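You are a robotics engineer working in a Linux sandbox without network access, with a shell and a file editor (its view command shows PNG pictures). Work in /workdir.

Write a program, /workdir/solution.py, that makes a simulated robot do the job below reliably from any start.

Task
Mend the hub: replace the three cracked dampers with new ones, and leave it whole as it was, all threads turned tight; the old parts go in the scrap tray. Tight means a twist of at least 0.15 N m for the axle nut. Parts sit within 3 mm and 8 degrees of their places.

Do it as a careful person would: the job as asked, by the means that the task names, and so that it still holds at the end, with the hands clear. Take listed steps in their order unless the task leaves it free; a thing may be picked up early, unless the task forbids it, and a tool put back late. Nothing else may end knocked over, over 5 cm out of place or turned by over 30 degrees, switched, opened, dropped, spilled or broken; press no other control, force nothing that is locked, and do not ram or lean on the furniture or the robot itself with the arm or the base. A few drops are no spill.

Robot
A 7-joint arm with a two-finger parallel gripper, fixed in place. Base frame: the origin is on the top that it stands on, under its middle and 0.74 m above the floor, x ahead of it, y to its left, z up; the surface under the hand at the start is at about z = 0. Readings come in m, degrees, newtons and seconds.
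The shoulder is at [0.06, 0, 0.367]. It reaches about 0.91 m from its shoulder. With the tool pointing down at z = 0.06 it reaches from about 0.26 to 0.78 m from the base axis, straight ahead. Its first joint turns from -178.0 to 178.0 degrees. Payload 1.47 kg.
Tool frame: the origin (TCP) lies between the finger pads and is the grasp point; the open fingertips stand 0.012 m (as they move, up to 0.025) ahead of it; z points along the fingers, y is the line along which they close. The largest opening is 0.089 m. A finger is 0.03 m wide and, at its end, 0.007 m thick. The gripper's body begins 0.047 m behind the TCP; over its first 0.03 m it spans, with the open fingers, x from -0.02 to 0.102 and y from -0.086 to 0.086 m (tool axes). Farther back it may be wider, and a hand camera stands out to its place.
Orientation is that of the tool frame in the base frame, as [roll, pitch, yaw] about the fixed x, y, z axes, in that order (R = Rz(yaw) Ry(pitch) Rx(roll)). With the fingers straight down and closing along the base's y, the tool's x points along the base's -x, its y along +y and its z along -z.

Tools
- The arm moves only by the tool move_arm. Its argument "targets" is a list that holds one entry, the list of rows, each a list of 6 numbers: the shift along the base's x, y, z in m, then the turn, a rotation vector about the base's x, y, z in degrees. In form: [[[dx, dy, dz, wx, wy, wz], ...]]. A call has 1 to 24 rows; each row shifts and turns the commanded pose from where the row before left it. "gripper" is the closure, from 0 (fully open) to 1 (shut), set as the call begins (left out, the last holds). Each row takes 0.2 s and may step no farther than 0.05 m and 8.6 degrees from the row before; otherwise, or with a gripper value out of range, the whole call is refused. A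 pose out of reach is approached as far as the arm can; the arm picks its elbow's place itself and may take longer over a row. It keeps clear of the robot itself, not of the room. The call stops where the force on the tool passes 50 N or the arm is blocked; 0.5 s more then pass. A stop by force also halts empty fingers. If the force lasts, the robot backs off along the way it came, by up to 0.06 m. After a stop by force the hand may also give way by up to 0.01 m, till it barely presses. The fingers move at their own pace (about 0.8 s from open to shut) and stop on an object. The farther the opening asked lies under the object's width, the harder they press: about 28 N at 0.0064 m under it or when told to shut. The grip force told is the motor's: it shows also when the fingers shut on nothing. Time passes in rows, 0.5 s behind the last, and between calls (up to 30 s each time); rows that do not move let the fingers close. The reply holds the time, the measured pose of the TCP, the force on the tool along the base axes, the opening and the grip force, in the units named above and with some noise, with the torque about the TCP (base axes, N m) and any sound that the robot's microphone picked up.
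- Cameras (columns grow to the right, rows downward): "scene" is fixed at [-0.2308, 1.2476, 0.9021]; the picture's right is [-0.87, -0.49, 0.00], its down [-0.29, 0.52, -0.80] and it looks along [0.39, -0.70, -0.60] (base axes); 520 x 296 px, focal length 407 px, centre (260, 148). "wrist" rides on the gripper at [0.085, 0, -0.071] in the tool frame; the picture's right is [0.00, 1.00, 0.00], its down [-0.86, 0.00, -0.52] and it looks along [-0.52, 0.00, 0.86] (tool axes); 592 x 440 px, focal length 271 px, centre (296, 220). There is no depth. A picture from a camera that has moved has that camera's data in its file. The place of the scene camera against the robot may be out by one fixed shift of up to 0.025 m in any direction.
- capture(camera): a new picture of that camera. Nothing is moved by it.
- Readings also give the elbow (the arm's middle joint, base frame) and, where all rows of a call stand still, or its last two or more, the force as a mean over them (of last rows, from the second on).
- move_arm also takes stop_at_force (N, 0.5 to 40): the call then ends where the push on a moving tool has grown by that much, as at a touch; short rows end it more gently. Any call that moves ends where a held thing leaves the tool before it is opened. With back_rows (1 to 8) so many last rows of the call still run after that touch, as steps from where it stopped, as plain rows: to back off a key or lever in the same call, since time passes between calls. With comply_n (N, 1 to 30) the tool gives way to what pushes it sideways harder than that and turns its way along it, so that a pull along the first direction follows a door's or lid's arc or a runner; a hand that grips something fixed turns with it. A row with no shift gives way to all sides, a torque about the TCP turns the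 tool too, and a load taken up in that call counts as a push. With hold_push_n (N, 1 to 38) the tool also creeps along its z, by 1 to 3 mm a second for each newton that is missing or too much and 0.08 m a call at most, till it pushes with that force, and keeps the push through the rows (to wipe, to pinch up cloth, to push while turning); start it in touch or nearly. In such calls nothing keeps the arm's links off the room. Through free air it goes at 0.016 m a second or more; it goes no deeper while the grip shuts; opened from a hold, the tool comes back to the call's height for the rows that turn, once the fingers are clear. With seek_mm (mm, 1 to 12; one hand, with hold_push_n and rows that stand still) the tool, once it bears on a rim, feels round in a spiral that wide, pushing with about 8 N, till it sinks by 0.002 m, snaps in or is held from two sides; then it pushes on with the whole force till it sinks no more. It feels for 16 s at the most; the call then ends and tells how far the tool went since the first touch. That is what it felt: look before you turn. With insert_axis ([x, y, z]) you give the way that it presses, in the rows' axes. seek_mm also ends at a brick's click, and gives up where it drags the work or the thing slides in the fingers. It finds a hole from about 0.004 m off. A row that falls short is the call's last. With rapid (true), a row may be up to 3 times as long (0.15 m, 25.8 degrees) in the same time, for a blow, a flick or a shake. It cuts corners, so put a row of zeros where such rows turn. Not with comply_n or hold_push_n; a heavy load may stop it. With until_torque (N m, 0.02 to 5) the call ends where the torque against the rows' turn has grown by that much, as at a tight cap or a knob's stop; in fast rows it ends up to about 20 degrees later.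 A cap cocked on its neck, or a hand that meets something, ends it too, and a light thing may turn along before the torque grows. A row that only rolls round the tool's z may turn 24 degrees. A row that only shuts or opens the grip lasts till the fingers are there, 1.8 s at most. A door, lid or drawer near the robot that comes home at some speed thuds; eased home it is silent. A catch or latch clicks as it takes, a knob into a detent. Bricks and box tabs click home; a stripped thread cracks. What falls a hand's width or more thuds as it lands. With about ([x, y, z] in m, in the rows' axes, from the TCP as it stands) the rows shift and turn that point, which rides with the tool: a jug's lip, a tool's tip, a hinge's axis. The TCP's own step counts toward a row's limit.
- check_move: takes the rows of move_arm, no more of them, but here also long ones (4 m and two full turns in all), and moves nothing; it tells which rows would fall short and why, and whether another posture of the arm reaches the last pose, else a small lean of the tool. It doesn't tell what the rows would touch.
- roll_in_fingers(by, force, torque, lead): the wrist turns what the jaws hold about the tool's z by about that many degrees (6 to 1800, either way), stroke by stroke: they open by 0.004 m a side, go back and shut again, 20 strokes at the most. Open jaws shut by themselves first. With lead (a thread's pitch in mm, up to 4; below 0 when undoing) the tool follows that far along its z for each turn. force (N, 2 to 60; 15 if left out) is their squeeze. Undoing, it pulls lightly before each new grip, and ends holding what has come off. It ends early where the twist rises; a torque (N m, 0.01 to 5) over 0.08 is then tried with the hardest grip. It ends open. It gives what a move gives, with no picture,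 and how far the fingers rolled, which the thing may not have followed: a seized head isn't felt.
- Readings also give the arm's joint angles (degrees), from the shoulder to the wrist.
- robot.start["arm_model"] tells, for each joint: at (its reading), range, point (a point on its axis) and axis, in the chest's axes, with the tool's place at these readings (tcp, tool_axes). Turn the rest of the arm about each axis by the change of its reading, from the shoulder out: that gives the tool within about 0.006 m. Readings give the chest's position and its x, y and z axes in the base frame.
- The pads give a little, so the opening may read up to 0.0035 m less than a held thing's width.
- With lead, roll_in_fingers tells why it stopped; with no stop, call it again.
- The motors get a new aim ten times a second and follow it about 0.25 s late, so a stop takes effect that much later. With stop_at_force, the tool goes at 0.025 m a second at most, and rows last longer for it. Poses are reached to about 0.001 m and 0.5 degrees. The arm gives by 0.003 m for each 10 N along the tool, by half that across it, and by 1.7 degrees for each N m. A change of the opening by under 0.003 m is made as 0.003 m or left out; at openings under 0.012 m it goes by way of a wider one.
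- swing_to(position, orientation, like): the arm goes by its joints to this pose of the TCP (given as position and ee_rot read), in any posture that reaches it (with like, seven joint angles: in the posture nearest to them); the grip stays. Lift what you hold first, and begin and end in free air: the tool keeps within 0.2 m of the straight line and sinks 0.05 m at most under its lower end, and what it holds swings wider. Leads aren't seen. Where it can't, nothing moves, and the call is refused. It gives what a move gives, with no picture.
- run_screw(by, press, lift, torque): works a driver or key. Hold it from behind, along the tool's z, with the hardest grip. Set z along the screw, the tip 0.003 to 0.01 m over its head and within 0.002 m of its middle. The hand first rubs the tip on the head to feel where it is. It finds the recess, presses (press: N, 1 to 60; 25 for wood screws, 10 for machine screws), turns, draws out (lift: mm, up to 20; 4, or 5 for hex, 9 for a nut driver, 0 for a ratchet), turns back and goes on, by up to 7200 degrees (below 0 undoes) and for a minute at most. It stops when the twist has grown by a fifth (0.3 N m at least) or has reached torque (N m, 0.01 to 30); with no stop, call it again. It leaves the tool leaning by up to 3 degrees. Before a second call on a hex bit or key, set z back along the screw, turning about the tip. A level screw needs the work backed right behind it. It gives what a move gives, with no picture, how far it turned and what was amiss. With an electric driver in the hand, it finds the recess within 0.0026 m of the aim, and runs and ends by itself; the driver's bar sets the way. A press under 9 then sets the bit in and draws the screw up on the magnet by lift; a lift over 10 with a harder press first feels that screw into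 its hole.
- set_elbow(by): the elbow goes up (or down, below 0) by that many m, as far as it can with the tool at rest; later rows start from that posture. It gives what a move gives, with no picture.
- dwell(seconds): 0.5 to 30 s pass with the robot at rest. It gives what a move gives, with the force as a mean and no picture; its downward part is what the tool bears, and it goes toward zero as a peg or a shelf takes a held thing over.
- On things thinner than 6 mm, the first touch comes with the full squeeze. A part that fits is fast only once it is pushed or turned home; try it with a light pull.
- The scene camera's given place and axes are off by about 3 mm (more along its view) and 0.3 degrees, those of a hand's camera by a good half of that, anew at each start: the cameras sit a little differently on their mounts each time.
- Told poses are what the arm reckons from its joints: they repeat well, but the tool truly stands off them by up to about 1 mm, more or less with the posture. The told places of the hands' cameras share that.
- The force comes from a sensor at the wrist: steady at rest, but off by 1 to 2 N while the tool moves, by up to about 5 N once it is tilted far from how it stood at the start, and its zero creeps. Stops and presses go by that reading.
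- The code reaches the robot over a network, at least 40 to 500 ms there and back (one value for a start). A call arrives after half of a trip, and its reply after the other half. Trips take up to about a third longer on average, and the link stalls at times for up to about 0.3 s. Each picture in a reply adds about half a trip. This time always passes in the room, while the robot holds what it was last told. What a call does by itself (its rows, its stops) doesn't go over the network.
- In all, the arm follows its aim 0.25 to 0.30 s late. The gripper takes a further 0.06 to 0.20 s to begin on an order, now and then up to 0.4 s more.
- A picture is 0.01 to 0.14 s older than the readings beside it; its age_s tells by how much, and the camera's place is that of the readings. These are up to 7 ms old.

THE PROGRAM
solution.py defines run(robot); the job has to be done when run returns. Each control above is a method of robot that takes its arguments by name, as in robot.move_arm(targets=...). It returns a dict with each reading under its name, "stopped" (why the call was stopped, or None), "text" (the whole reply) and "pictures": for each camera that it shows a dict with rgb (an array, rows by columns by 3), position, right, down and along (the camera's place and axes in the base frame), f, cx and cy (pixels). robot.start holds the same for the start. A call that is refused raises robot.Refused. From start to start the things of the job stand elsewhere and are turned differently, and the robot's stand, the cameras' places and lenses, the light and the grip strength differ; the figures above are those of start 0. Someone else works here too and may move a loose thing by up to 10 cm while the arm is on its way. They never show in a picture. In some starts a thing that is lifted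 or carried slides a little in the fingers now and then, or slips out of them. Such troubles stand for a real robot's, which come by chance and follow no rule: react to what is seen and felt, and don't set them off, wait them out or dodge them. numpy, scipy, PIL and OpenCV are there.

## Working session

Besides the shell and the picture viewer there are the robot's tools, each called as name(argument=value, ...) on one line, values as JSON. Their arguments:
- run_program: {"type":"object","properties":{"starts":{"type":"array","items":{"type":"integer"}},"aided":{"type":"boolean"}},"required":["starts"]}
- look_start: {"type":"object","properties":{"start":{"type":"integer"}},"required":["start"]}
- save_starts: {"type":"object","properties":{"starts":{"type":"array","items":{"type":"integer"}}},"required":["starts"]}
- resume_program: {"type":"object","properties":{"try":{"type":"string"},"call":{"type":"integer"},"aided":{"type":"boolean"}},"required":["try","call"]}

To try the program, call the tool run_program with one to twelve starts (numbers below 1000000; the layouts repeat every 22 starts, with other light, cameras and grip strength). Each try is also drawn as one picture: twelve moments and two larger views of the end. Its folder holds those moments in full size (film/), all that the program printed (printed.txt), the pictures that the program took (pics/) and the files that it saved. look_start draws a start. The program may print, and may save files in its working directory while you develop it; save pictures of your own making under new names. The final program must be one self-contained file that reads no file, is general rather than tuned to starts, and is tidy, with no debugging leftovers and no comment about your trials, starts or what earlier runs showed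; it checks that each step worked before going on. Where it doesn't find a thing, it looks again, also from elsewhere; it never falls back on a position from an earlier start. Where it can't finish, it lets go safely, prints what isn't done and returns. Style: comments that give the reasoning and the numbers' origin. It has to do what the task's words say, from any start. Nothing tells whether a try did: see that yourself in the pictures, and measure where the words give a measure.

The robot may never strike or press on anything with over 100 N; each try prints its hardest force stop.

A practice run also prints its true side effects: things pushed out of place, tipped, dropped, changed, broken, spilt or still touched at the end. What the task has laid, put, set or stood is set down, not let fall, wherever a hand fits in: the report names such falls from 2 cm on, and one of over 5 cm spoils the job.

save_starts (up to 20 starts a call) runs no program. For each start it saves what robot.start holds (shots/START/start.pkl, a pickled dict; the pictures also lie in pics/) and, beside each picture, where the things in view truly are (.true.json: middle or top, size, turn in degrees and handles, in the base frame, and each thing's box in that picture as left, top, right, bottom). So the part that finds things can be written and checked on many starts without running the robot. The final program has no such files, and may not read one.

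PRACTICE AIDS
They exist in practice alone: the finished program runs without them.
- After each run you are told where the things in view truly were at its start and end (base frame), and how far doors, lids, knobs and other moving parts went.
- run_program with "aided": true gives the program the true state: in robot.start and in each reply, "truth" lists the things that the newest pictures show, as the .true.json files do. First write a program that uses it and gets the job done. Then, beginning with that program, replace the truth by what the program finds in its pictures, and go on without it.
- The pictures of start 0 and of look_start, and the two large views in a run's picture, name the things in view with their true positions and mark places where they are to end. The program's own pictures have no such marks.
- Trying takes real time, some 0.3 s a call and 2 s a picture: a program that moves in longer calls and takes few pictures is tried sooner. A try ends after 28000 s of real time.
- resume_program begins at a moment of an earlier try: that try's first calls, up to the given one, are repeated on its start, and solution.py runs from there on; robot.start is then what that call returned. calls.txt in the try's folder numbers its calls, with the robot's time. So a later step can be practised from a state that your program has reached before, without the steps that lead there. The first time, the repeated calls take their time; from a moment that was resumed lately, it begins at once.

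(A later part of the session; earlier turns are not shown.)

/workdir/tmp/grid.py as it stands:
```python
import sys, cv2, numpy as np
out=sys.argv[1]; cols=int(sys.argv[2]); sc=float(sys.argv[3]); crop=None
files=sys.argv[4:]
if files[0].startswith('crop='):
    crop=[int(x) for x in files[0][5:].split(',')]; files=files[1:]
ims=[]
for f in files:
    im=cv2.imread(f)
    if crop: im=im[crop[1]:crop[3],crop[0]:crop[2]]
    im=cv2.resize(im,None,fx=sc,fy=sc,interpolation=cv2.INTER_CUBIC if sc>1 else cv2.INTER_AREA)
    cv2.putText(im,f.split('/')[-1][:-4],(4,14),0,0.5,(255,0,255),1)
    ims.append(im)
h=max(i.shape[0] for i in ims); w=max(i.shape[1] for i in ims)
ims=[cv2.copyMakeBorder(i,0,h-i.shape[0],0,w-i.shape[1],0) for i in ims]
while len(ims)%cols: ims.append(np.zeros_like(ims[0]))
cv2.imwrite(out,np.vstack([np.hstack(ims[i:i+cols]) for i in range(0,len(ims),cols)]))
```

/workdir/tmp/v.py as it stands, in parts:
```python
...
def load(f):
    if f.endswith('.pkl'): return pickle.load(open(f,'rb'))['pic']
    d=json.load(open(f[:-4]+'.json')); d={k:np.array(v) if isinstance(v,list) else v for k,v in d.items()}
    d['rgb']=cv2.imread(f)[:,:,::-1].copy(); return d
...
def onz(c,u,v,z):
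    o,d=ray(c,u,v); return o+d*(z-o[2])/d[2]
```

View /workdir/tmp/a.png

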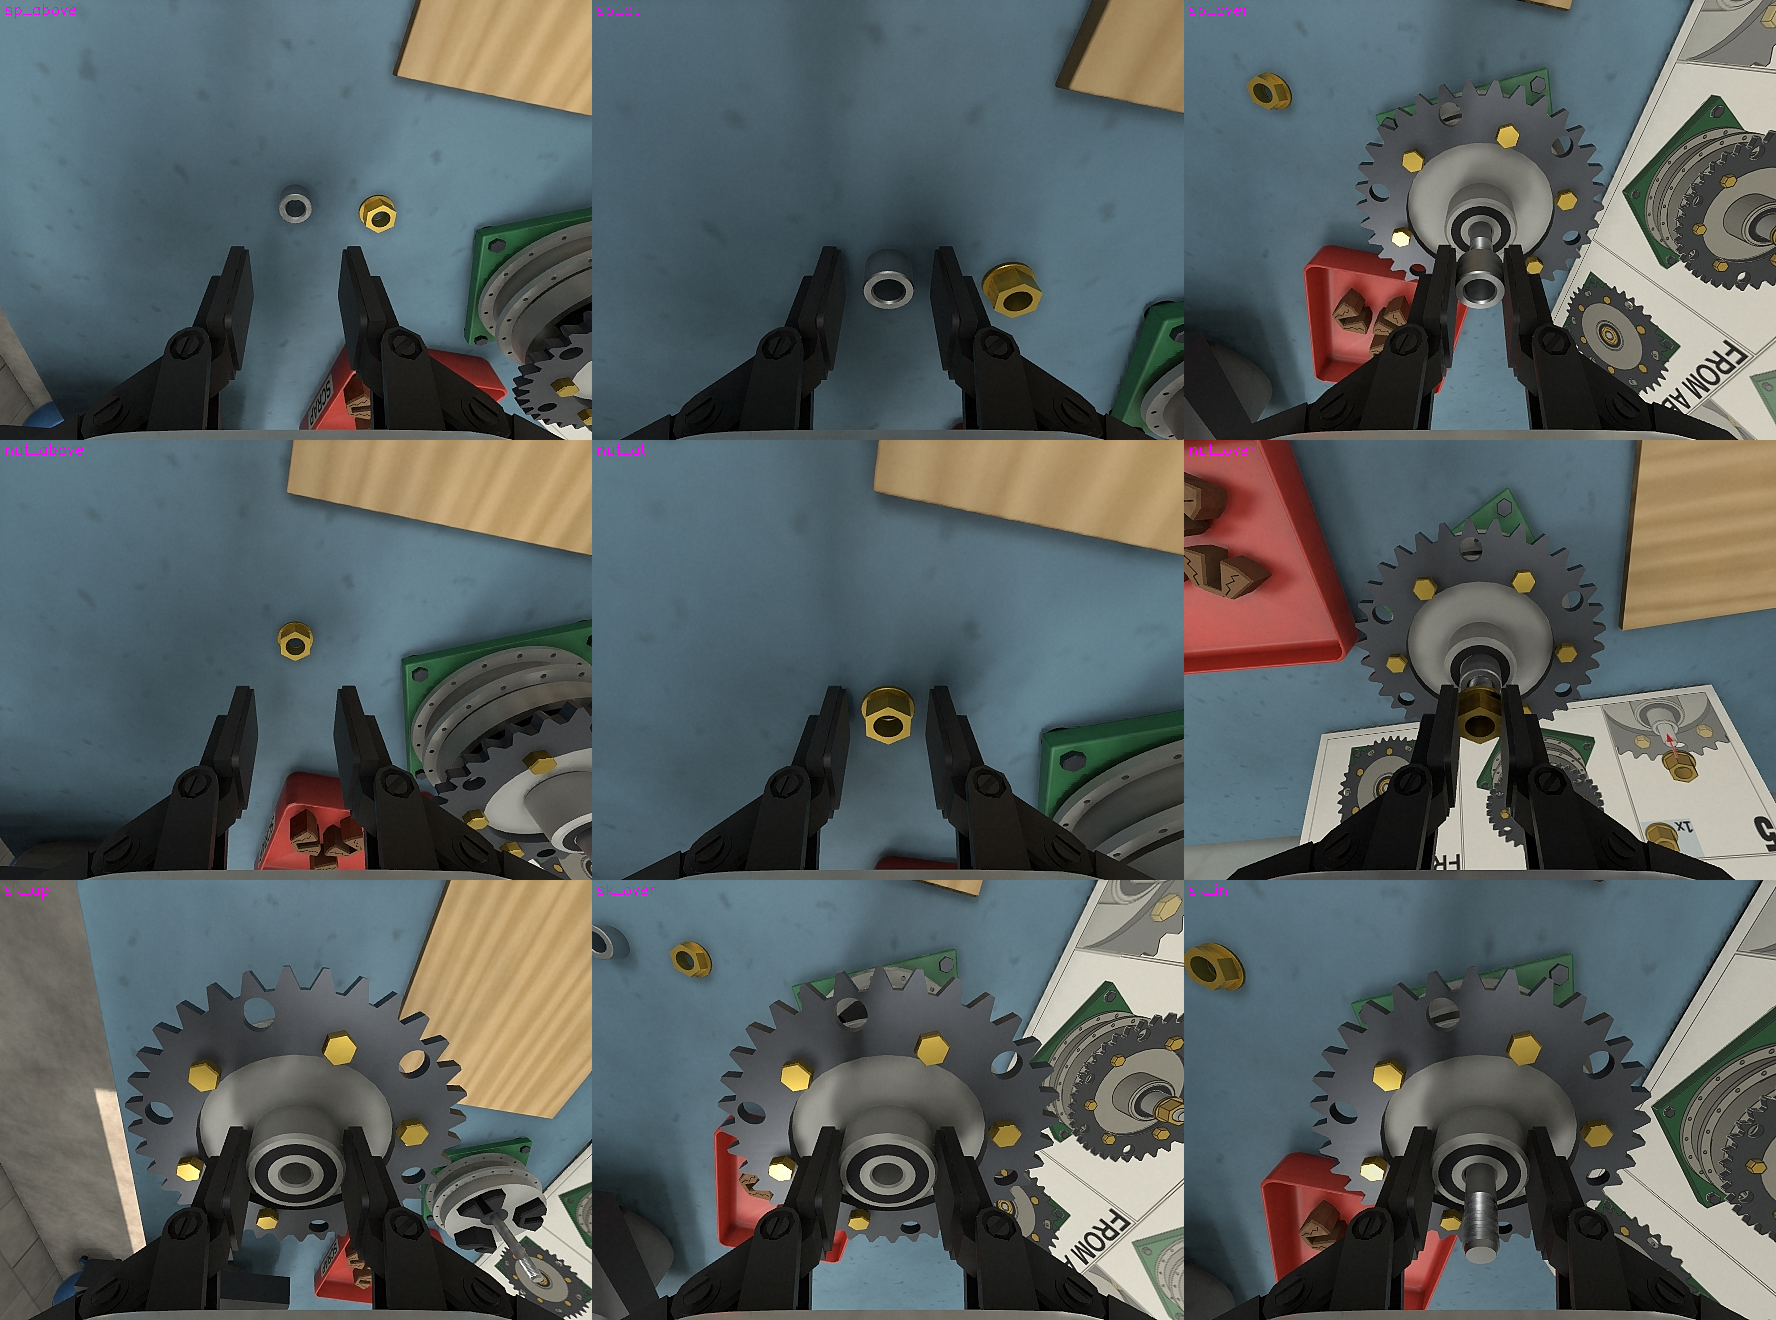

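View /workdir/tmp/b.png

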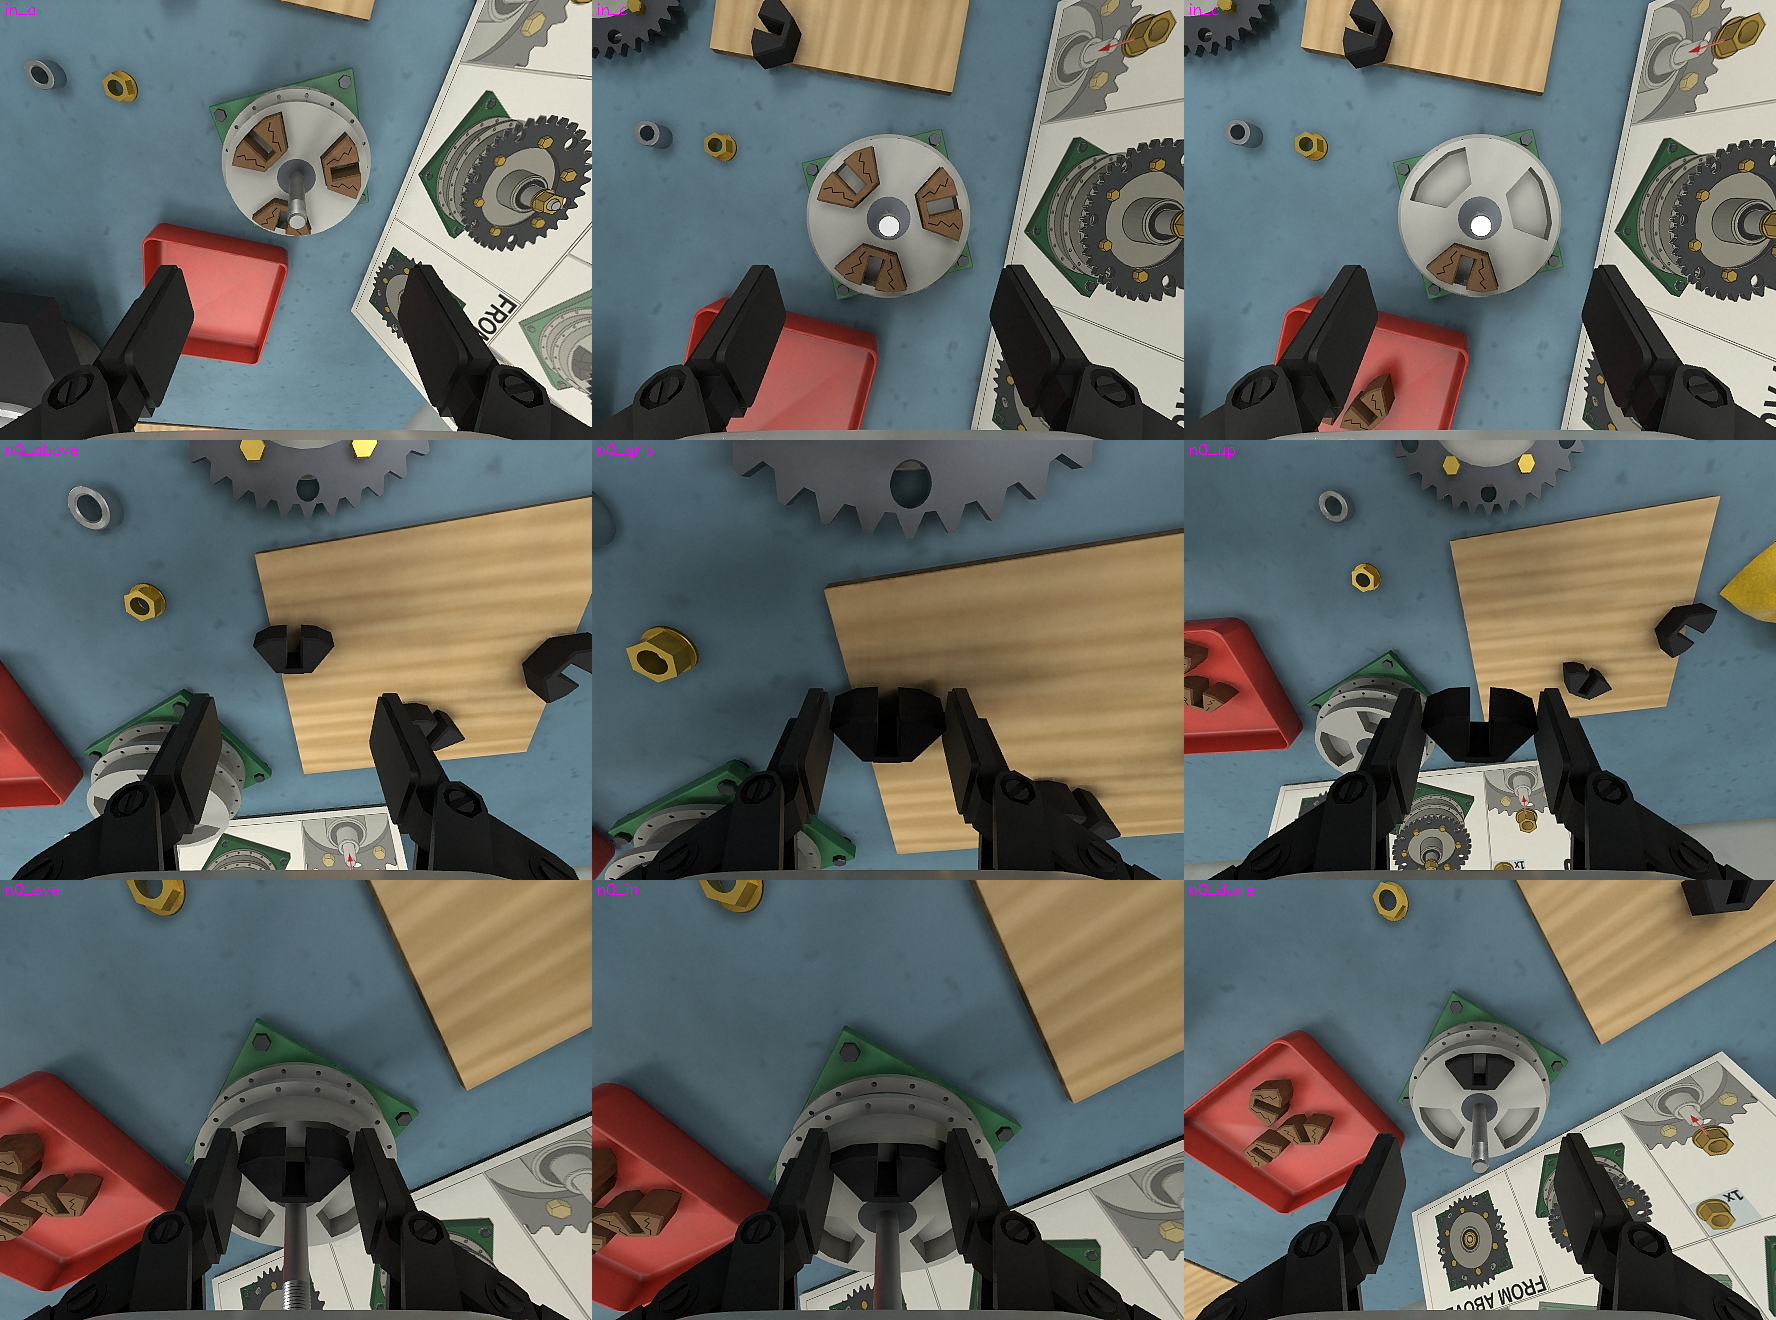

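```bash
cd /workdir && python3 - <<'E'
import pickle, json, glob, numpy as np, cv2, sys
sys.path.insert(0,'tmp')
from v import *
for s in list(range(24))+[44,45]:
    st=pickle.load(open(f'shots/{s}/start.pkl','rb'))
    T=json.load(open(f'shots/{s}/pics/000_scene.true.json'))
    T=T if isinstance(T,list) else T.get('things',T)
    hub=[t for t in T if t['name']=='rear hub'][0]['centre']
    c=st['pictures']['scene']; p=onz(c,c['cx'],c['cy'],0)
    az=lambda p:np.degrees(np.arctan2(p[1],p[0]-0.06))
    w=st['pictures']['wrist']; hsv=cv2.cvtColor(w['rgb'],cv2.COLOR_RGB2HSV_FULL).reshape(-1,3).astype(float)
    hsv[:,0]*=360/256
    b=hsv[(abs(hsv[:,0]-205)<25)&(hsv[:,1]>40)&(hsv[:,2]>60)]
    r=hsv[((hsv[:,0]<12)|(hsv[:,0]>345))&(hsv[:,1]>100)&(hsv[:,2]>80)]; r[:,0]=(r[:,0]+180)%360-180
    fi=np.median(w['rgb'][300:330,140:165].reshape(-1,3),0)
    print(f"{s:2d} aim az {az(p):5.0f} r {np.hypot(p[0]-.06,p[1]):.2f} hub az {az(hub):5.0f} start az {az(st['position']):5.0f} r {np.hypot(st['position'][0]-.06,st['position'][1]):.2f} z {st['position'][2]:.2f} blue",np.percentile(b,[5,50,95],axis=0).T.round().astype(int).tolist(),'red',np.median(r,0).round() if len(r)>200 else '', 'finger',fi)
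E
```

```text
 0 aim az    32 r 0.35 hub az    52 start az     7 r 0.40 z 0.36 blue [[195, 197, 200], [63, 69, 75], [112, 144, 156]] red [  4. 146. 193.] finger [35. 34. 32.]
 1 aim az  -104 r 0.69 hub az   -34 start az   -57 r 0.45 z 0.32 blue [[197, 200, 202], [59, 70, 76], [107, 133, 146]] red [  4. 166. 183.] finger [33. 31. 29.]
 2 aim az   -17 r 0.35 hub az    18 start az   -16 r 0.37 z 0.42 blue [[200, 202, 204], [72, 78, 85], [109, 137, 154]] red [  3. 139. 176.] finger [29. 27. 25.]
 3 aim az   -87 r 0.33 hub az   -73 start az  -112 r 0.46 z 0.40 blue [[198, 201, 205], [69, 77, 85], [100, 134, 148]] red [  3. 173. 170.] finger [29. 29. 28.]
 4 aim az    15 r 0.72 hub az    12 start az    31 r 0.41 z 0.37 blue [[197, 198, 202], [43, 59, 70], [121, 154, 248]] red [  4. 156. 207.] finger [31. 29. 28.]
 5 aim az    51 r 0.43 hub az    58 start az    54 r 0.41 z 0.36 blue [[197, 200, 204], [74, 83, 91], [120, 145, 158]] red [  3. 140. 181.] finger [28. 29. 29.]
 6 aim az   -66 r 0.38 hub az   -48 start az   -73 r 0.51 z 0.32 blue [[205, 207, 211], [75, 86, 94], [111, 151, 170]] red [  1. 161. 188.] finger [25. 26. 28.]
 7 aim az   -53 r 0.41 hub az   -46 start az    -2 r 0.40 z 0.33 blue [[198, 201, 202], [62, 68, 77], [116, 135, 144]] red  finger [21. 21. 21.]
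 8 aim az    55 r 0.40 hub az    65 start az    75 r 0.45 z 0.31 blue [[197, 200, 204], [63, 69, 77], [110, 162, 183]] red [  4. 151. 218.] finger [28.5 28.  28. ]
 9 aim az   -46 r 0.56 hub az   -70 start az   -67 r 0.40 z 0.33 blue [[188, 194, 200], [53, 61, 68], [75, 118, 135]] red [  6. 176. 170.] finger [20. 20. 19.]
10 aim az  -103 r 0.40 hub az   -75 start az   -34 r 0.41 z 0.34 blue [[195, 197, 200], [68, 74, 79], [150, 182, 192]] red  finger [28. 30. 29.]
11 aim az    43 r 0.28 hub az    59 start az   106 r 0.47 z 0.35 blue [[195, 200, 202], [60, 68, 76], [92, 149, 162]] red [  4. 178. 178.] finger [33.5 34.  31. ]
12 aim az    46 r 0.36 hub az    57 start az    84 r 0.45 z 0.36 blue [[195, 197, 200], [71, 76, 84], [105, 148, 165]] red [  4. 163. 185.] finger [21. 21. 20.]
13 aim az    67 r 0.62 hub az    82 start az    40 r 0.46 z 0.35 blue [[201, 202, 204], [78, 83, 90], [123, 171, 185]] red  finger [39. 42. 43.]
14 aim az    43 r 0.37 hub az    70 start az    32 r 0.38 z 0.41 blue [[201, 202, 205], [76, 84, 91], [119, 154, 164]] red [  1. 135. 186.] finger [37. 38. 39.]
15 aim az    -0 r 0.31 hub az    31 start az    48 r 0.49 z 0.40 blue [[201, 204, 205], [74, 81, 89], [124, 154, 171]] red [  3. 157. 193.] finger [27. 28. 28.]
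16 aim az   100 r 0.53 hub az    89 start az   112 r 0.44 z 0.32 blue [[198, 201, 212], [58, 83, 92], [72, 145, 160]] red [  3. 146. 164.] finger [32. 34. 33.]
17 aim az    26 r 0.37 hub az    64 start az    78 r 0.38 z 0.41 blue [[202, 205, 210], [52, 92, 100], [110, 181, 213]] red [  0. 136. 214.] finger [24. 25. 26.]
18 aim az    23 r 0.37 hub az    30 start az    54 r 0.35 z 0.36 blue [[200, 201, 204], [70, 76, 84], [107, 136, 154]] red [  4. 153. 186.] finger [20. 21. 22.]
19 aim az    50 r 0.26 hub az    72 start az    84 r 0.51 z 0.33 blue [[201, 204, 207], [77, 86, 98], [86, 153, 180]] red [  1. 152. 162.] finger [21. 21. 23.]
20 aim az    10 r 0.34 hub az    27 start az    -3 r 0.34 z 0.40 blue [[198, 201, 204], [62, 69, 75], [111, 137, 152]] red [  4. 155. 166.] finger [26. 24. 21.]
21 aim az    10 r 0.39 hub az    21 start az    61 r 0.37 z 0.33 blue [[198, 201, 205], [63, 71, 79], [109, 142, 155]] red [  4. 172. 188.] finger [16. 16. 16.]
22 aim az    33 r 0.36 hub az    52 start az    74 r 0.42 z 0.36 blue [[186, 193, 198], [44, 56, 65], [96, 116, 134]] red [  6. 174. 160.] finger [18. 17. 15.]
23 aim az  -142 r 0.95 hub az   -34 start az   -12 r 0.40 z 0.37 blue [[195, 198, 200], [67, 72, 80], [108, 131, 143]] red  finger [25. 26. 24.]
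44 aim az    51 r 0.38 hub az    52 start az    57 r 0.50 z 0.42 blue [[204, 205, 208], [70, 90, 95], [112, 142, 152]] red [  1. 146. 183.] finger [25. 25. 27.]
45 aim az  -105 r 1.09 hub az   -34 start az    -3 r 0.30 z 0.42 blue [[195, 200, 204], [50, 59, 69], [116, 147, 161]] red [  4. 160. 193.] finger [26.  24.  22.5]
```

```bash
cd /workdir && python3 tmp/grid.py tmp/a.png 2 3.0 crop=150,70,450,330 runs/013_start2/pics/026_wrist.png runs/013_start8/pics/016_wrist.png runs/011_start0/sk_up.png runs/011_start0/sk_in.png; ls runs/004_start0 runs/005_start0 | grep pkl | tr '\n' ' '
```

```text
d_a.pkl d_b.pkl d_c.pkl d_d.pkl hub_a.pkl hub_b.pkl hub_c.pkl leaf_a.pkl leaf_b.pkl leaf_c.pkl leaf_d.pkl f0.pkl f10.pkl f2.pkl f4.pkl f5.pkl f6.pkl f7.pkl f8.pkl f9.pkl nut_above.pkl nut_at.pkl nut_rolled.pkl 
```

View /workdir/tmp/a.png

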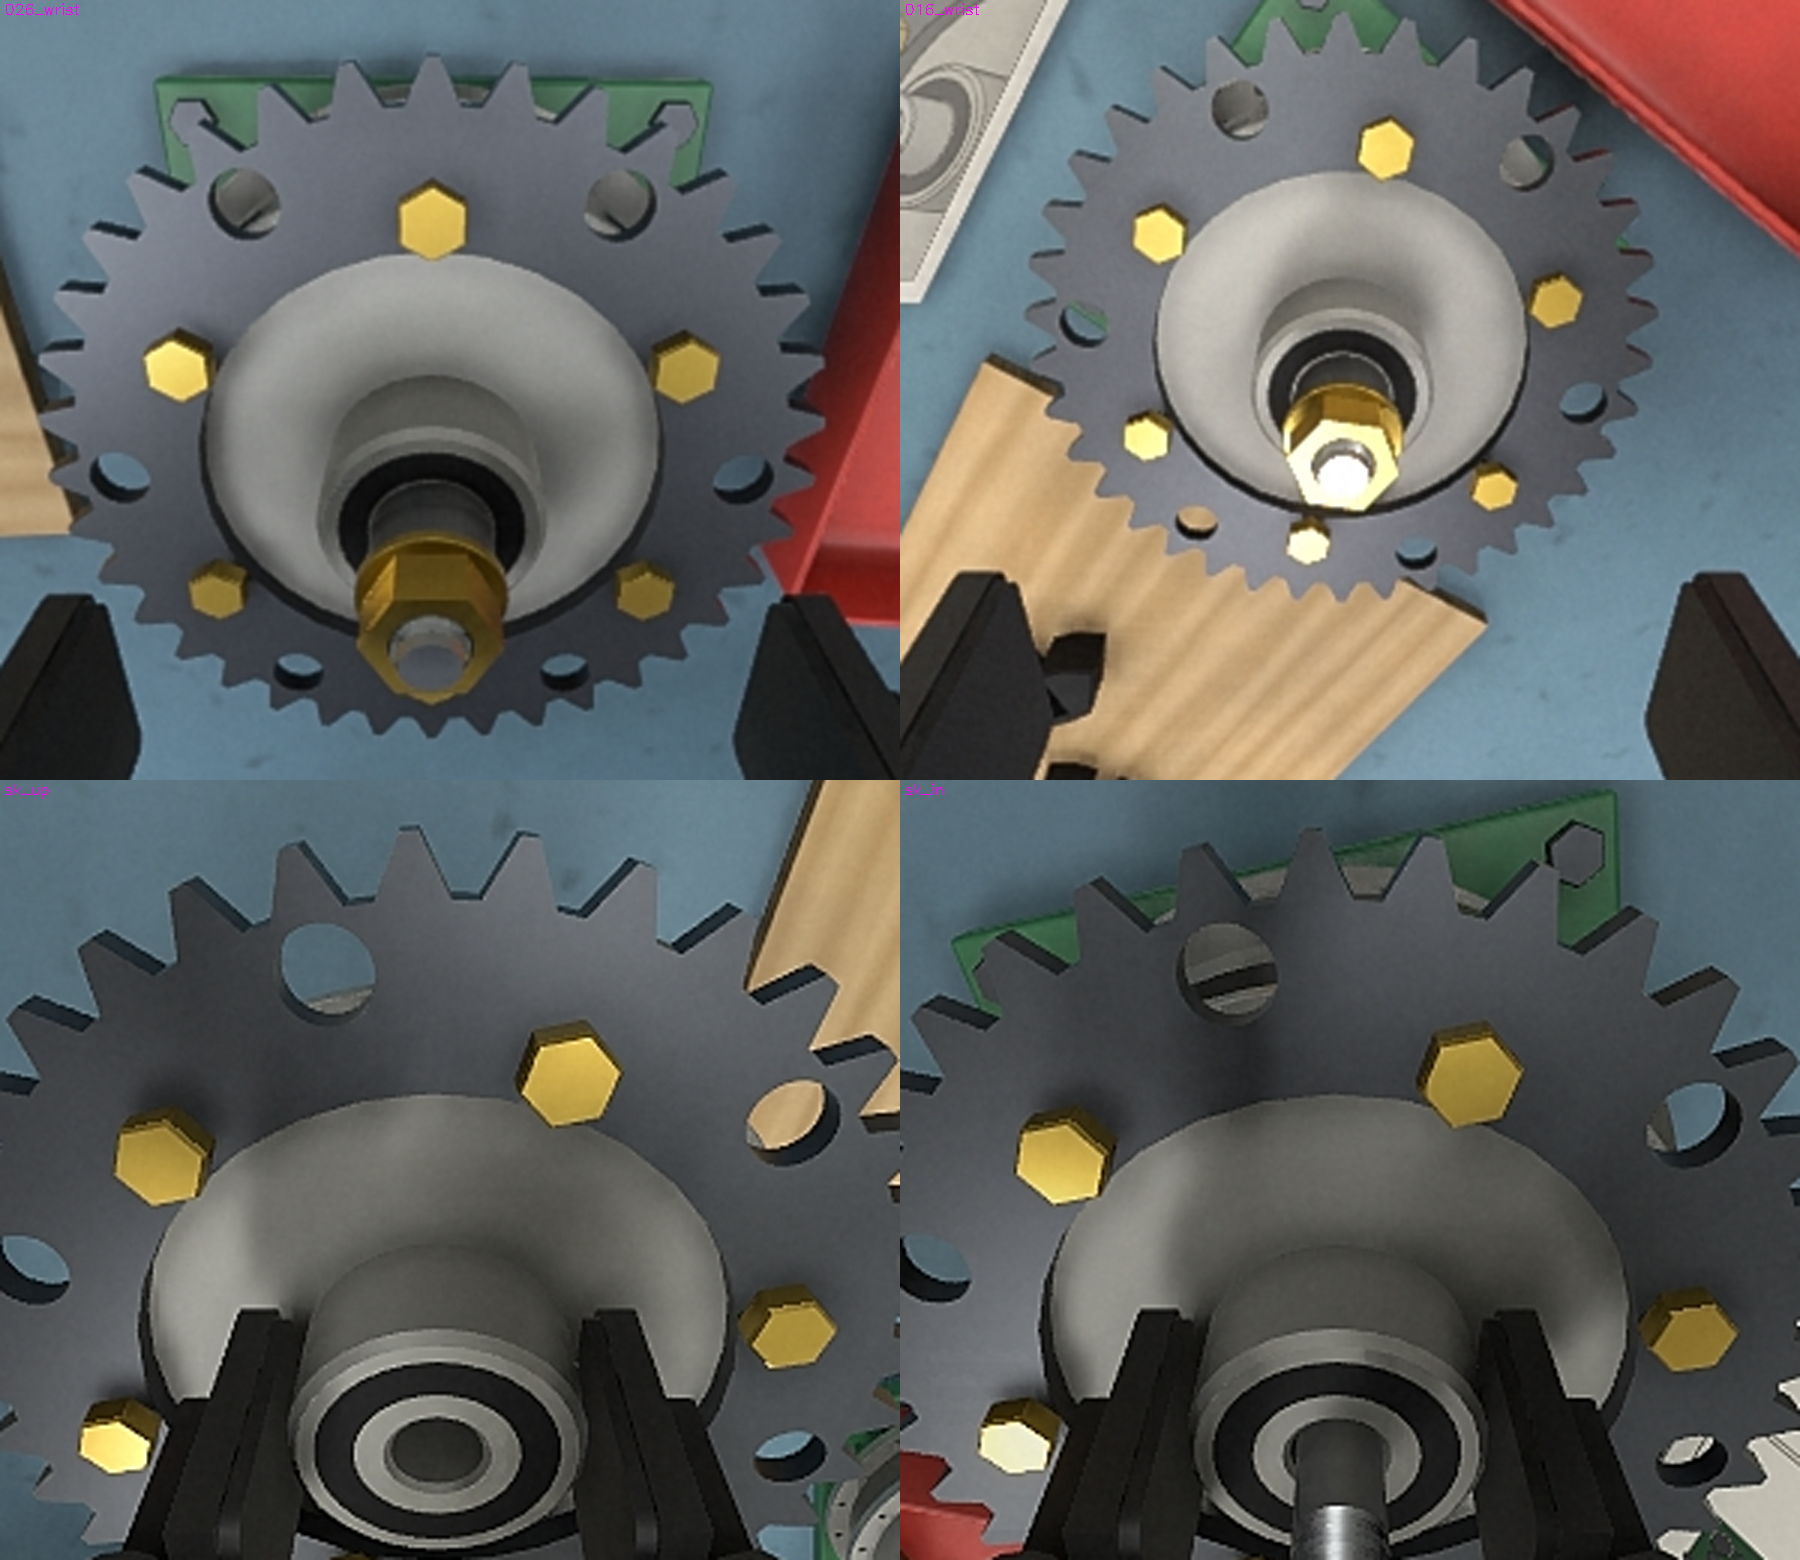

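```bash
mkdir -p /workdir/src && cd /workdir && cat > src/10_vision.py <<'E'
import cv2
import numpy as np
from scipy.spatial.transform import Rotation

UP = np.array([0.0, 0.0, 1.0])


def turn(axis, degrees):
    """The matrix of a turn about an axis."""
    axis = np.asarray(axis, float)
    return cv2.Rodrigues(axis / np.linalg.norm(axis) * np.radians(degrees))[0]


def rotation_vector(matrix):
    """Axis times angle (degrees) of a turn."""
    return Rotation.from_matrix(matrix).as_rotvec(degrees=True)


def level(degrees):
    """The level unit vector with this heading."""
    return np.array([np.cos(np.radians(degrees)), np.sin(np.radians(degrees)), 0.0])


def heading_of(vector):
    return np.degrees(np.arctan2(vector[1], vector[0]))


def angle_between(a, b):
    return np.degrees(np.arccos(np.clip(a @ b / np.linalg.norm(a) / np.linalg.norm(b), -1, 1)))


def wrap(degrees, period=360.0):
    return (degrees + period / 2) % period - period / 2


class Pose:
    """A frame: its origin p and its axes, the columns of R."""

    def __init__(self, p=(0, 0, 0), R=np.eye(3)):
        self.p, self.R = np.array(p, float), np.array(R, float)

    @staticmethod
    def upright(p, yaw):
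        return Pose(p, turn(UP, yaw))

    def __matmul__(self, other):
        if isinstance(other, Pose):
            return Pose(self.p + self.R @ other.p, self.R @ other.R)
        return np.asarray(other) @ self.R.T + self.p

    def inverse(self):
        return Pose(-self.R.T @ self.p, self.R.T)

    def shifted(self, shift):
        return Pose(self.p + shift, self.R)

    def nudged(self, step):
        """Moved by a shift (m) and a rotation vector (radians) about its own origin."""
        return Pose(self.p + step[:3], cv2.Rodrigues(np.asarray(step[3:], float))[0] @ self.R)

    @property
    def yaw(self):
        return heading_of(self.R[:, 0])

    @property
    def tilt(self):
        return angle_between(self.R[:, 2], UP)


def ring(radius, corners=32, at=(0, 0), phase=0.0):
    """A regular polygon, anticlockwise."""
    angles = np.radians(phase) + np.arange(corners) * 2 * np.pi / corners
    return np.asarray(at) + radius * np.c_[np.cos(angles), np.sin(angles)]


class Shape:
    """A solid made of upright prisms, with points along its edges to be looked for in pictures.

    A prism is (outline, bottom, top, edges). An anticlockwise outline adds matter, a clockwise
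    one cuts a hole. `edges` names those that show: t(op), b(ottom), s(ides).
    """

    CELL = 0.00025

    def __init__(self, prisms, spacing=0.0015):
        self.prisms = prisms
        self.corners = np.vstack([np.c_[o, np.full(len(o), z)] for o, z0, z1, _ in prisms for z in (z0, z1)])
        self.radius = np.abs(self.corners[:, :2]).max() + 0.001
        self._fill_columns()
        rows = [row for prism in prisms for row in self._edge_rows(*prism, spacing)]
        self.points, self.tangents, self.faces_a, self.faces_b = (np.array([r[i] for r in rows]) for i in range(4))
        self.smooth = np.array([r[4] for r in rows])

    def _fill_columns(self):
        """The solid as a grid of columns, each with a bottom and a top, for the test of sight."""
        n = int(2 * self.radius / self.CELL) + 1
        self.bottoms, self.tops = np.full((n, n), 1.0), np.full((n, n), -1.0)
        for outline, z0, z1, _ in self.prisms:
            mask = np.zeros((n, n), np.uint8)
            cv2.fillPoly(mask, [np.round((outline + self.radius) / self.CELL * 16).astype(np.int32)], 1, shift=4)
            if cv2.contourArea(outline.astype(np.float32), True) > 0:
                mask = cv2.erode(mask, np.ones((3, 3))) > 0
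                self.bottoms[mask] = np.minimum(self.bottoms[mask], z0)
                self.tops[mask] = np.maximum(self.tops[mask], z1)
            else:
                self.tops[cv2.dilate(mask, np.ones((3, 3))) > 0] = z0

    @staticmethod
    def _edge_rows(outline, z0, z1, edges, spacing):
        """Point, direction, the normals of the two faces that meet there, and whether they blend."""
        corners = np.c_[outline, np.zeros(len(outline))]
        sides = np.roll(corners, -1, 0) - corners
        lengths = np.linalg.norm(sides, axis=1)
        sides /= lengths[:, None]
        normals = np.cross(sides, UP)
        for i, corner in enumerate(corners):
            n = max(1, int(lengths[i] / spacing))
            for along in (np.arange(n) + 0.5) * lengths[i] / n:
                for name, z, face in (('t', z1, UP), ('b', z0, -UP)):
                    if name in edges:
                        yield corner + along * sides[i] + z * UP, sides[i], normals[i], face, False
            if 's' in edges:
                n = max(1, int((z1 - z0) / spacing))
                for z in z0 + (np.arange(n) + 0.5) * (z1 - z0) / n:
                    yield corner + z * UP, UP, normals[i - 1], normals[i], normals[i - 1] @ normals[i] > 0.95

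    def hides(self, points, eye):
        """Whether the solid lies between each point and the eye (all in its own frame)."""
        rays = eye - points
        rays /= np.linalg.norm(rays, axis=1)[:, None]
        march = points[:, None] + rays[:, None] * np.arange(0.001, 2.5 * self.radius, 0.001)[:, None]
        cells = np.clip(np.round((march[..., :2] + self.radius) / self.CELL).astype(int), 0, len(self.tops) - 1)
        column = cells[..., 1], cells[..., 0]
        return ((march[..., 2] > self.bottoms[column] + 1e-4) & (march[..., 2] < self.tops[column] - 1e-4)).any(1)

    def edges_seen(self, eye):
        """Indices of the edge points that show from the eye, and which of them are on the outline."""
        rays = eye - self.points
        a, b = (rays * self.faces_a).sum(1) > 0, (rays * self.faces_b).sum(1) > 0
        index = np.flatnonzero(np.where(self.smooth, a != b, a | b))
        index = index[~self.hides(self.points[index], eye)]
        return index, (a != b)[index]


class View:
    """A picture with its camera's pose (x right, y down, z along)."""

    def __init__(self, picture, mount=Pose()):
        self.rgb = np.ascontiguousarray(picture['rgb'])
        self.told = Pose(picture['position'], np.array([picture[k] for k in ('right', 'down', 'along')]).T)
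        self.camera = self.told @ mount
        self.f = picture['f']
        # Pixel indices count from the middle of the first pixel, the camera's data from its edge.
        self.centre = np.array([picture['cx'], picture['cy']]) - 0.5
        self.usable = np.ones(self.rgb.shape[:2], np.uint8)
        self.usable[:3] = self.usable[-3:] = self.usable[:, :3] = self.usable[:, -3:] = 0
        self.smoothed = cv2.GaussianBlur(self.rgb.astype(np.float32), (0, 0), 0.6)

    def project(self, points):
        local = (np.asarray(points) - self.camera.p) @ self.camera.R
        return self.centre + self.f * local[..., :2] / np.maximum(local[..., 2:], 1e-3)

    def at_height(self, pixels, z):
        """Where the rays through these pixels meet the height z."""
        flat = (np.asarray(pixels, float) - self.centre) / self.f
        rays = np.concatenate([flat, np.ones_like(flat[..., :1])], -1) @ self.camera.R.T
        return self.camera.p + rays * (z - self.camera.p[2]) / np.minimum(rays[..., 2:], -1e-3)

    @staticmethod
    def sample(image, pixels):
        """The image at these pixels, 0 outside it."""
        flat = np.clip(pixels, -9, 9999).reshape(-1, 2).astype(np.float32)
        width = 1024
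        padded = np.zeros((-(-max(len(flat), 1) // width) * width, 2), np.float32)
        padded[:len(flat)] = flat
        values = cv2.remap(image, padded.reshape(-1, width, 2), None, cv2.INTER_LINEAR)
        return values.reshape(-1, *image.shape[2:])[:len(flat)].reshape(pixels.shape[:-1] + image.shape[2:])

    def find_edges(self, shape, pose, reach):
        """Look across each visible edge of the shape, up to `reach` pixels, for a step in colour.

        Gives the edge points (own frame), their normals in the picture, the offsets of the steps
        found and how sharp these are, from 0 to 1.
        """
        index, outline = shape.edges_seen(pose.inverse() @ self.camera.p)
        points = shape.points[index]
        pixels = self.project(pose @ points)
        along = self.project(pose @ (points + 1e-4 * shape.tangents[index])) - pixels
        length = np.linalg.norm(along, axis=1)
        # An edge seen end on has no direction worth following.
        keep = (self.sample(self.usable, pixels) > 0) & (length > 0.25 * np.percentile(length, 90))
        points, pixels, outline = points[keep], pixels[keep], outline[keep]
        along = along[keep] / length[keep, None]
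        normals = along[:, ::-1] * [1, -1]
        steps = np.arange(-reach - 1, reach + 1.01, 0.5)
        lines = pixels[:, None] + normals[:, None] * steps[:, None]
        colours = sum(self.sample(self.smoothed, lines + k * along[:, None]) for k in (-1, 0, 1)) / 3
        # Contrast is taken against the brightness at hand, so that steps between dark faces count too.
        slope = np.linalg.norm(colours[:, 2:] - colours[:, :-2], axis=2)
        gain = 1 / (20 + np.linalg.norm(colours[:, 1:-1], axis=2))
        peaks = (slope[:, 1:-1] >= slope[:, :-2]) & (slope[:, 1:-1] > slope[:, 2:])
        contrast = (slope * gain)[:, 1:-1]
        sharp = peaks * contrast ** 2 / (contrast ** 2 + 0.08 ** 2)
        best = np.argmax(sharp * np.exp(-0.5 * (steps[2:-2] / reach) ** 2), axis=1)
        row = np.arange(len(best))
        a, b, c = (slope[row, best + k] for k in range(3))
        offsets = steps[2:-2][best] + 0.25 * np.clip((a - c) / np.minimum(a - 2 * b + c, -1e-6), -1, 1)
        return points, normals, offsets, sharp[row, best], outline
E
cat > tmp/geo.py <<'E'
import sys; sys.path.insert(0,'/workdir/tmp')
exec(open('/workdir/src/10_vision.py').read())
from v import load
from scipy.optimize import least_squares
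import pickle
def draw(view,items,scale=3,crop=None):
    im=cv2.resize(view.rgb[:,:,::-1],None,fx=scale,fy=scale,interpolation=cv2.INTER_CUBIC)
    al=[]
    for shape,pose in items:
        idx,o=shape.edges_seen(pose.inverse()@view.camera.p)
        px=(view.project(pose@shape.points[idx])+0.5)*scale-0.5; al.append(px)
        for p,k in zip(px,o): cv2.circle(im,tuple(np.round(p*16).astype(int).tolist()),14,(0,255,0) if k else (255,0,255),-1,cv2.LINE_AA,4)
    if crop:
        c=np.vstack(al).mean(0).astype(int); h=crop//2
        im=cv2.copyMakeBorder(im,h,h,h,h,0); c=np.clip(c,0,np.array(im.shape[1::-1])-crop); im=im[c[1]:c[1]+crop,c[0]:c[0]+crop]
    return im
def geofit(views,build,x0,pose_of,reaches=(6,4,3,2,2,1.5,1.5),cam=True):
    """free geometry parameters x (mm/deg) plus the camera's mount"""
    x=np.r_[x0,np.zeros(6)]; n=len(x0)
    def setcam(x):
        m=Pose().nudged(np.r_[x[n:n+3]/1000,np.radians(x[n+3:])]) if cam is True else cam
        for v in views: v.camera=v.told@m
    for reach in reaches:
        setcam(x); obs=[]
        sh=build(x); 
        for i,v in enumerate(views):
            pose=pose_of(x,i)
            pts,nr,off,w,o=v.find_edges(sh,pose,reach)
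            ids=np.array([np.argmin(((sh.points-p)**2).sum(1)) for p in pts])
            obs.append((ids,nr,(v.project(pose@pts)*nr).sum(1)+off,w))
        N=len(sh.points)
        def res(x):
            setcam(x); P=build(x,True); r=[]
            for i,(v,(ids,nr,t,w)) in enumerate(zip(views,obs)):
                r.append(((v.project(pose_of(x,i)@P[ids])*nr).sum(1)-t)*w)
            return np.r_[np.concatenate(r),x[n:n+3]/2*0.3,x[n+3:]/0.2*0.3]
        s=least_squares(res,x,loss='cauchy',f_scale=reach/5,diff_step=None,x_scale=1.0,max_nfev=8); x=s.x
    r=res(x); print('rms',np.sqrt(np.mean(r**2)).round(3),'med',np.median(abs(r)).round(3),len(r)); setcam(x)
    return x
def pts_only(prisms,sp): return np.array([r[0] for p in prisms for r in Shape._edge_rows(*p,sp)])
E
cat > tmp/geo1.py <<'E'
exec(open('/workdir/tmp/geo.py').read())
def pr(x):
    rb,zb,rh,r_hole,zh,rr,r1,z1,rc,zc,zn,rn=x[3:15]/1000
    P=[(ring(rh,6,rb*level(a)[:2],a),zb-0.004,zb,'t') for a in range(0,360,60)]
    P+=[(ring(rr,12,r_hole*level(a+30)[:2])[::-1],zh-0.003,zh,'t') for a in range(0,360,60)]
    P+=[(ring(r1,32),0.08,z1,'t'),(ring(rc,48),zc-0.001,zc,'t'),(ring(rn,6,phase=30),0.114,zn,'t'),(ring(0.0125),0.114,0.116,''),(ring(0.011),0.098,0.114,''),(ring(0.006),0.1,0.131,'')]
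    return P
def build(x,only=False):
    return pts_only(pr(x),1) if only else Shape(pr(x),1)
for s in (2,8,10,14):
    T=pickle.load(open(f'/workdir/runs/013_start{s}/truth.pk','rb')); t=[t for t in T.values() if t['name']=='rear sprocket'][0]
    views=[View(load(f'/workdir/runs/013_start{s}/h{i}.pkl')) for i in range(0,6)]
    for v in views: v.usable[300:]=0
    x0=np.array([t['centre'][0]*1000,t['centre'][1]*1000,t['yaw'],46,82,5.2,57,78,5,16.5,98,38,79,127,11])
    pose_of=lambda x,i:Pose.upright([x[0]/1000,x[1]/1000,0],x[2])
    x=geofit(views,build,x0,pose_of,reaches=(8,6,4,3,2,2,1.5))
    print(s,x0[:3],x.round(2).tolist())
    cv2.imwrite(f'/workdir/tmp/geo{s}.png',np.hstack([draw(v,[(build(x),pose_of(x,0))],3,800) for v in views[3:5]]))
E
time python3 tmp/geo1.py
```

```text
Traceback (most recent call last):
  File "/workdir/tmp/geo1.py", line 16, in <module>
    x=geofit(views,build,x0,pose_of,reaches=(8,6,4,3,2,2,1.5))
  File "<string>", line 25, in geofit
  File "/workdir/tmp/geo1.py", line 9, in build
    return pts_only(pr(x),1) if only else Shape(pr(x),1)
                                          ~~~~~^^^^^^^^^
  File "<string>", line 89, in __init__
  File "<string>", line 97, in _fill_columns
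numpy._core._exceptions._ArrayMemoryError: Unable to allocate 234. GiB for an array with shape (177133, 177133) and data type float64

real	0m3.597s
user	0m5.967s
sys	0m0.163s
```

View /workdir/tmp/geo8.png

```text
The path /workdir/tmp/geo8.png does not exist. Please provide a valid path.
```

```bash
cd /workdir && sed -i 's|return np.r_\[np.concatenate(r),x\[n:n+3\]/2\*0.3,x\[n+3:\]/0.2\*0.3\]|return np.r_[np.concatenate(r),x[n:n+3]/2*0.3,x[n+3:]/0.2*0.3,(x[:n]-x0)*0.02]|; s|s=least_squares(res,x,loss=.cauchy.,f_scale=reach/5,diff_step=None,x_scale=1.0,max_nfev=8); x=s.x|s=least_squares(lambda d:res(x+d),x*0,loss="cauchy",f_scale=reach/4,max_nfev=8,diff_step=None,jac=lambda d:np.stack([(res(x+d+1e-3*e)-res(x+d))/1e-3 for e in np.eye(len(x))],1)); x=x+s.x|' tmp/geo.py && time OMP_NUM_THREADS=1 python3 tmp/geo1.py
```

```text
rms 0.469 med 0.197 1078
2 [508. 149. -43.] [508.36, 149.92, -42.48, 49.33, 70.24, 4.31, 62.98, 71.1, 5.11, 17.21, 91.86, 46.17, 70.21, 121.06, 11.34, 0.01, -6.33, 0.58, -0.44, 0.02, 0.05]
rms 0.497 med 0.287 1098
8 [266. 447.  -5.] [265.31, 446.97, -4.73, 47.82, 77.32, 1.53, 63.27, 73.15, 5.21, 17.28, 94.54, 46.31, 72.5, 123.97, 11.31, -1.37, -1.4, -1.43, -0.11, -0.07, -0.01]
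rms 0.467 med 0.211 1078
10 [ 191. -486. -105.] [190.51, -484.92, -104.65, 48.85, 71.17, 4.06, 62.9, 71.79, 5.16, 17.22, 92.88, 45.95, 71.2, 121.62, 11.33, -0.51, -5.07, -0.84, -0.48, 0.08, 0.0]
rms 0.4 med 0.132 1086
14 [239. 482.  25.] [240.6, 481.89, 23.66, 49.17, 74.7, 3.06, 62.02, 69.4, 6.7, 17.37, 97.98, 46.38, 75.98, 127.39, 11.34, 0.88, -3.21, 1.22, -0.06, 0.05, 0.0]
real	0m30.405s
user	0m30.017s
sys	0m0.182s
```

View /workdir/tmp/geo8.png

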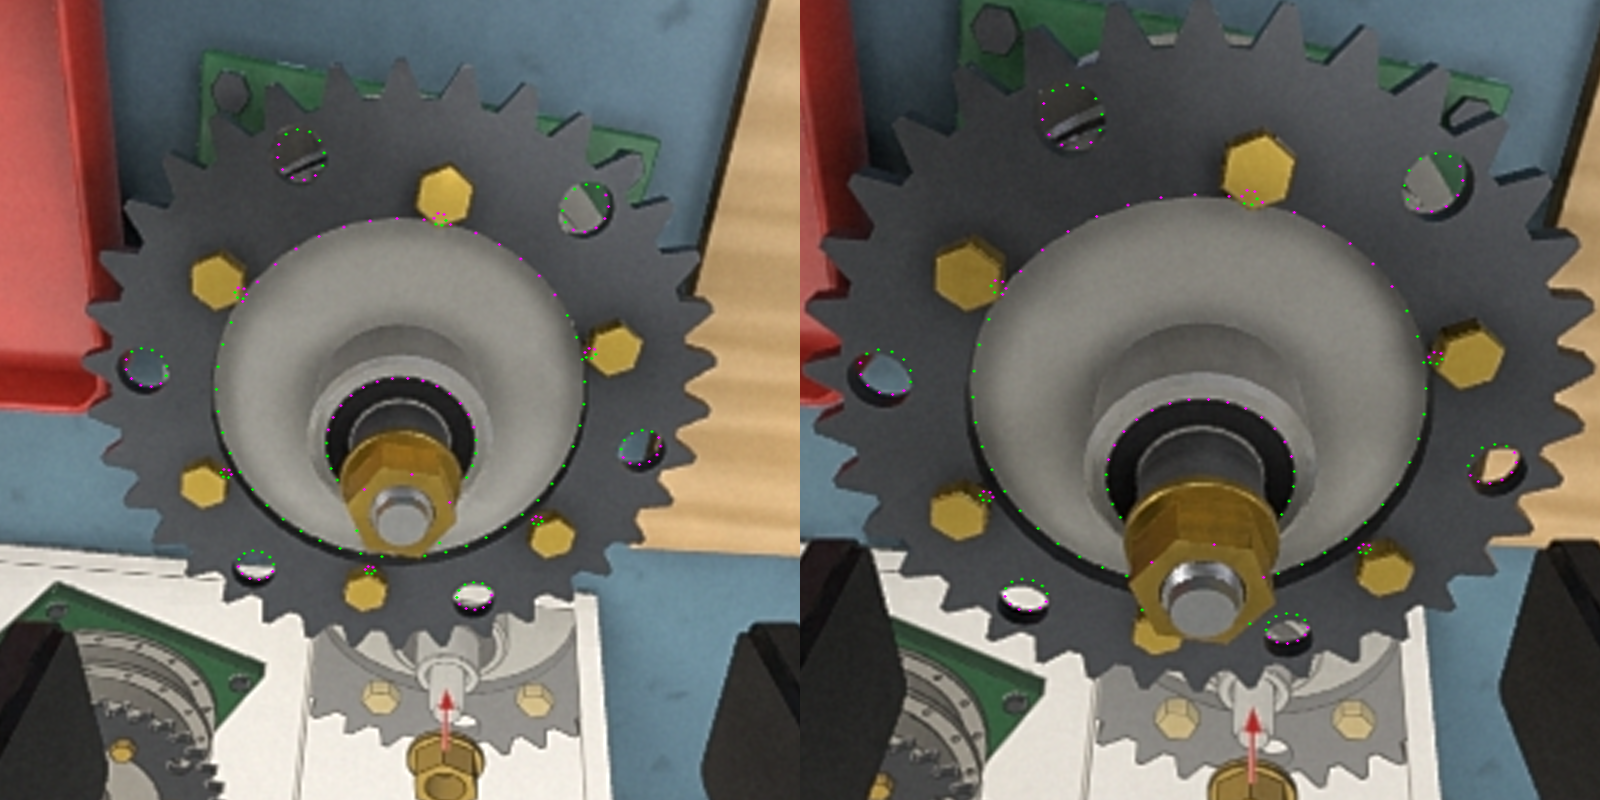

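```bash
cd /workdir && sed -i 's|46,82,5.2,57,78,5,16.5,98,38,79,127,11\]|52,81,5.6,63,76.5,5.1,17.2,98,46.2,76,127,11]|; s|(ring(r1,32),0.08,z1,|(ring(r1,32),0.08,0.098,|; s|reaches=(8,6,4,3,2,2,1.5)|reaches=(6,4,3,2,2,1.5)|' tmp/geo1.py && time OMP_NUM_THREADS=1 python3 tmp/geo1.py
```

```text
rms 0.458 med 0.214 1093
2 [508. 149. -43.] [508.36, 149.92, -42.49, 52.57, 85.76, 6.08, 62.56, 77.23, 5.05, 17.09, 98.0, 45.91, 76.2, 127.02, 11.24, 0.05, -2.67, -3.46, -0.27, 0.01, 0.06]
rms 0.415 med 0.224 1114
8 [266. 447.  -5.] [265.31, 446.96, -4.7, 52.36, 85.65, 6.07, 62.47, 80.05, 6.07, 17.0, 98.0, 45.74, 75.88, 127.16, 11.1, -1.36, 1.31, -1.95, 0.18, -0.06, -0.0]
rms 0.431 med 0.206 1099
10 [ 191. -486. -105.] [190.51, -484.95, -104.63, 52.29, 85.73, 5.99, 62.55, 76.72, 5.09, 17.05, 98.0, 45.59, 76.23, 126.89, 11.24, -0.52, -1.76, -3.6, -0.27, 0.1, 0.0]
rms 0.496 med 0.267 1081
14 [239. 482.  25.] [240.63, 481.89, 24.9, 51.17, 74.92, 5.64, 63.74, 76.47, 5.28, 17.46, 98.0, 46.58, 75.94, 127.5, 11.46, 0.96, -3.59, 0.41, -0.18, 0.03, -0.01]
real	0m24.509s
user	0m24.264s
sys	0m0.150s
```

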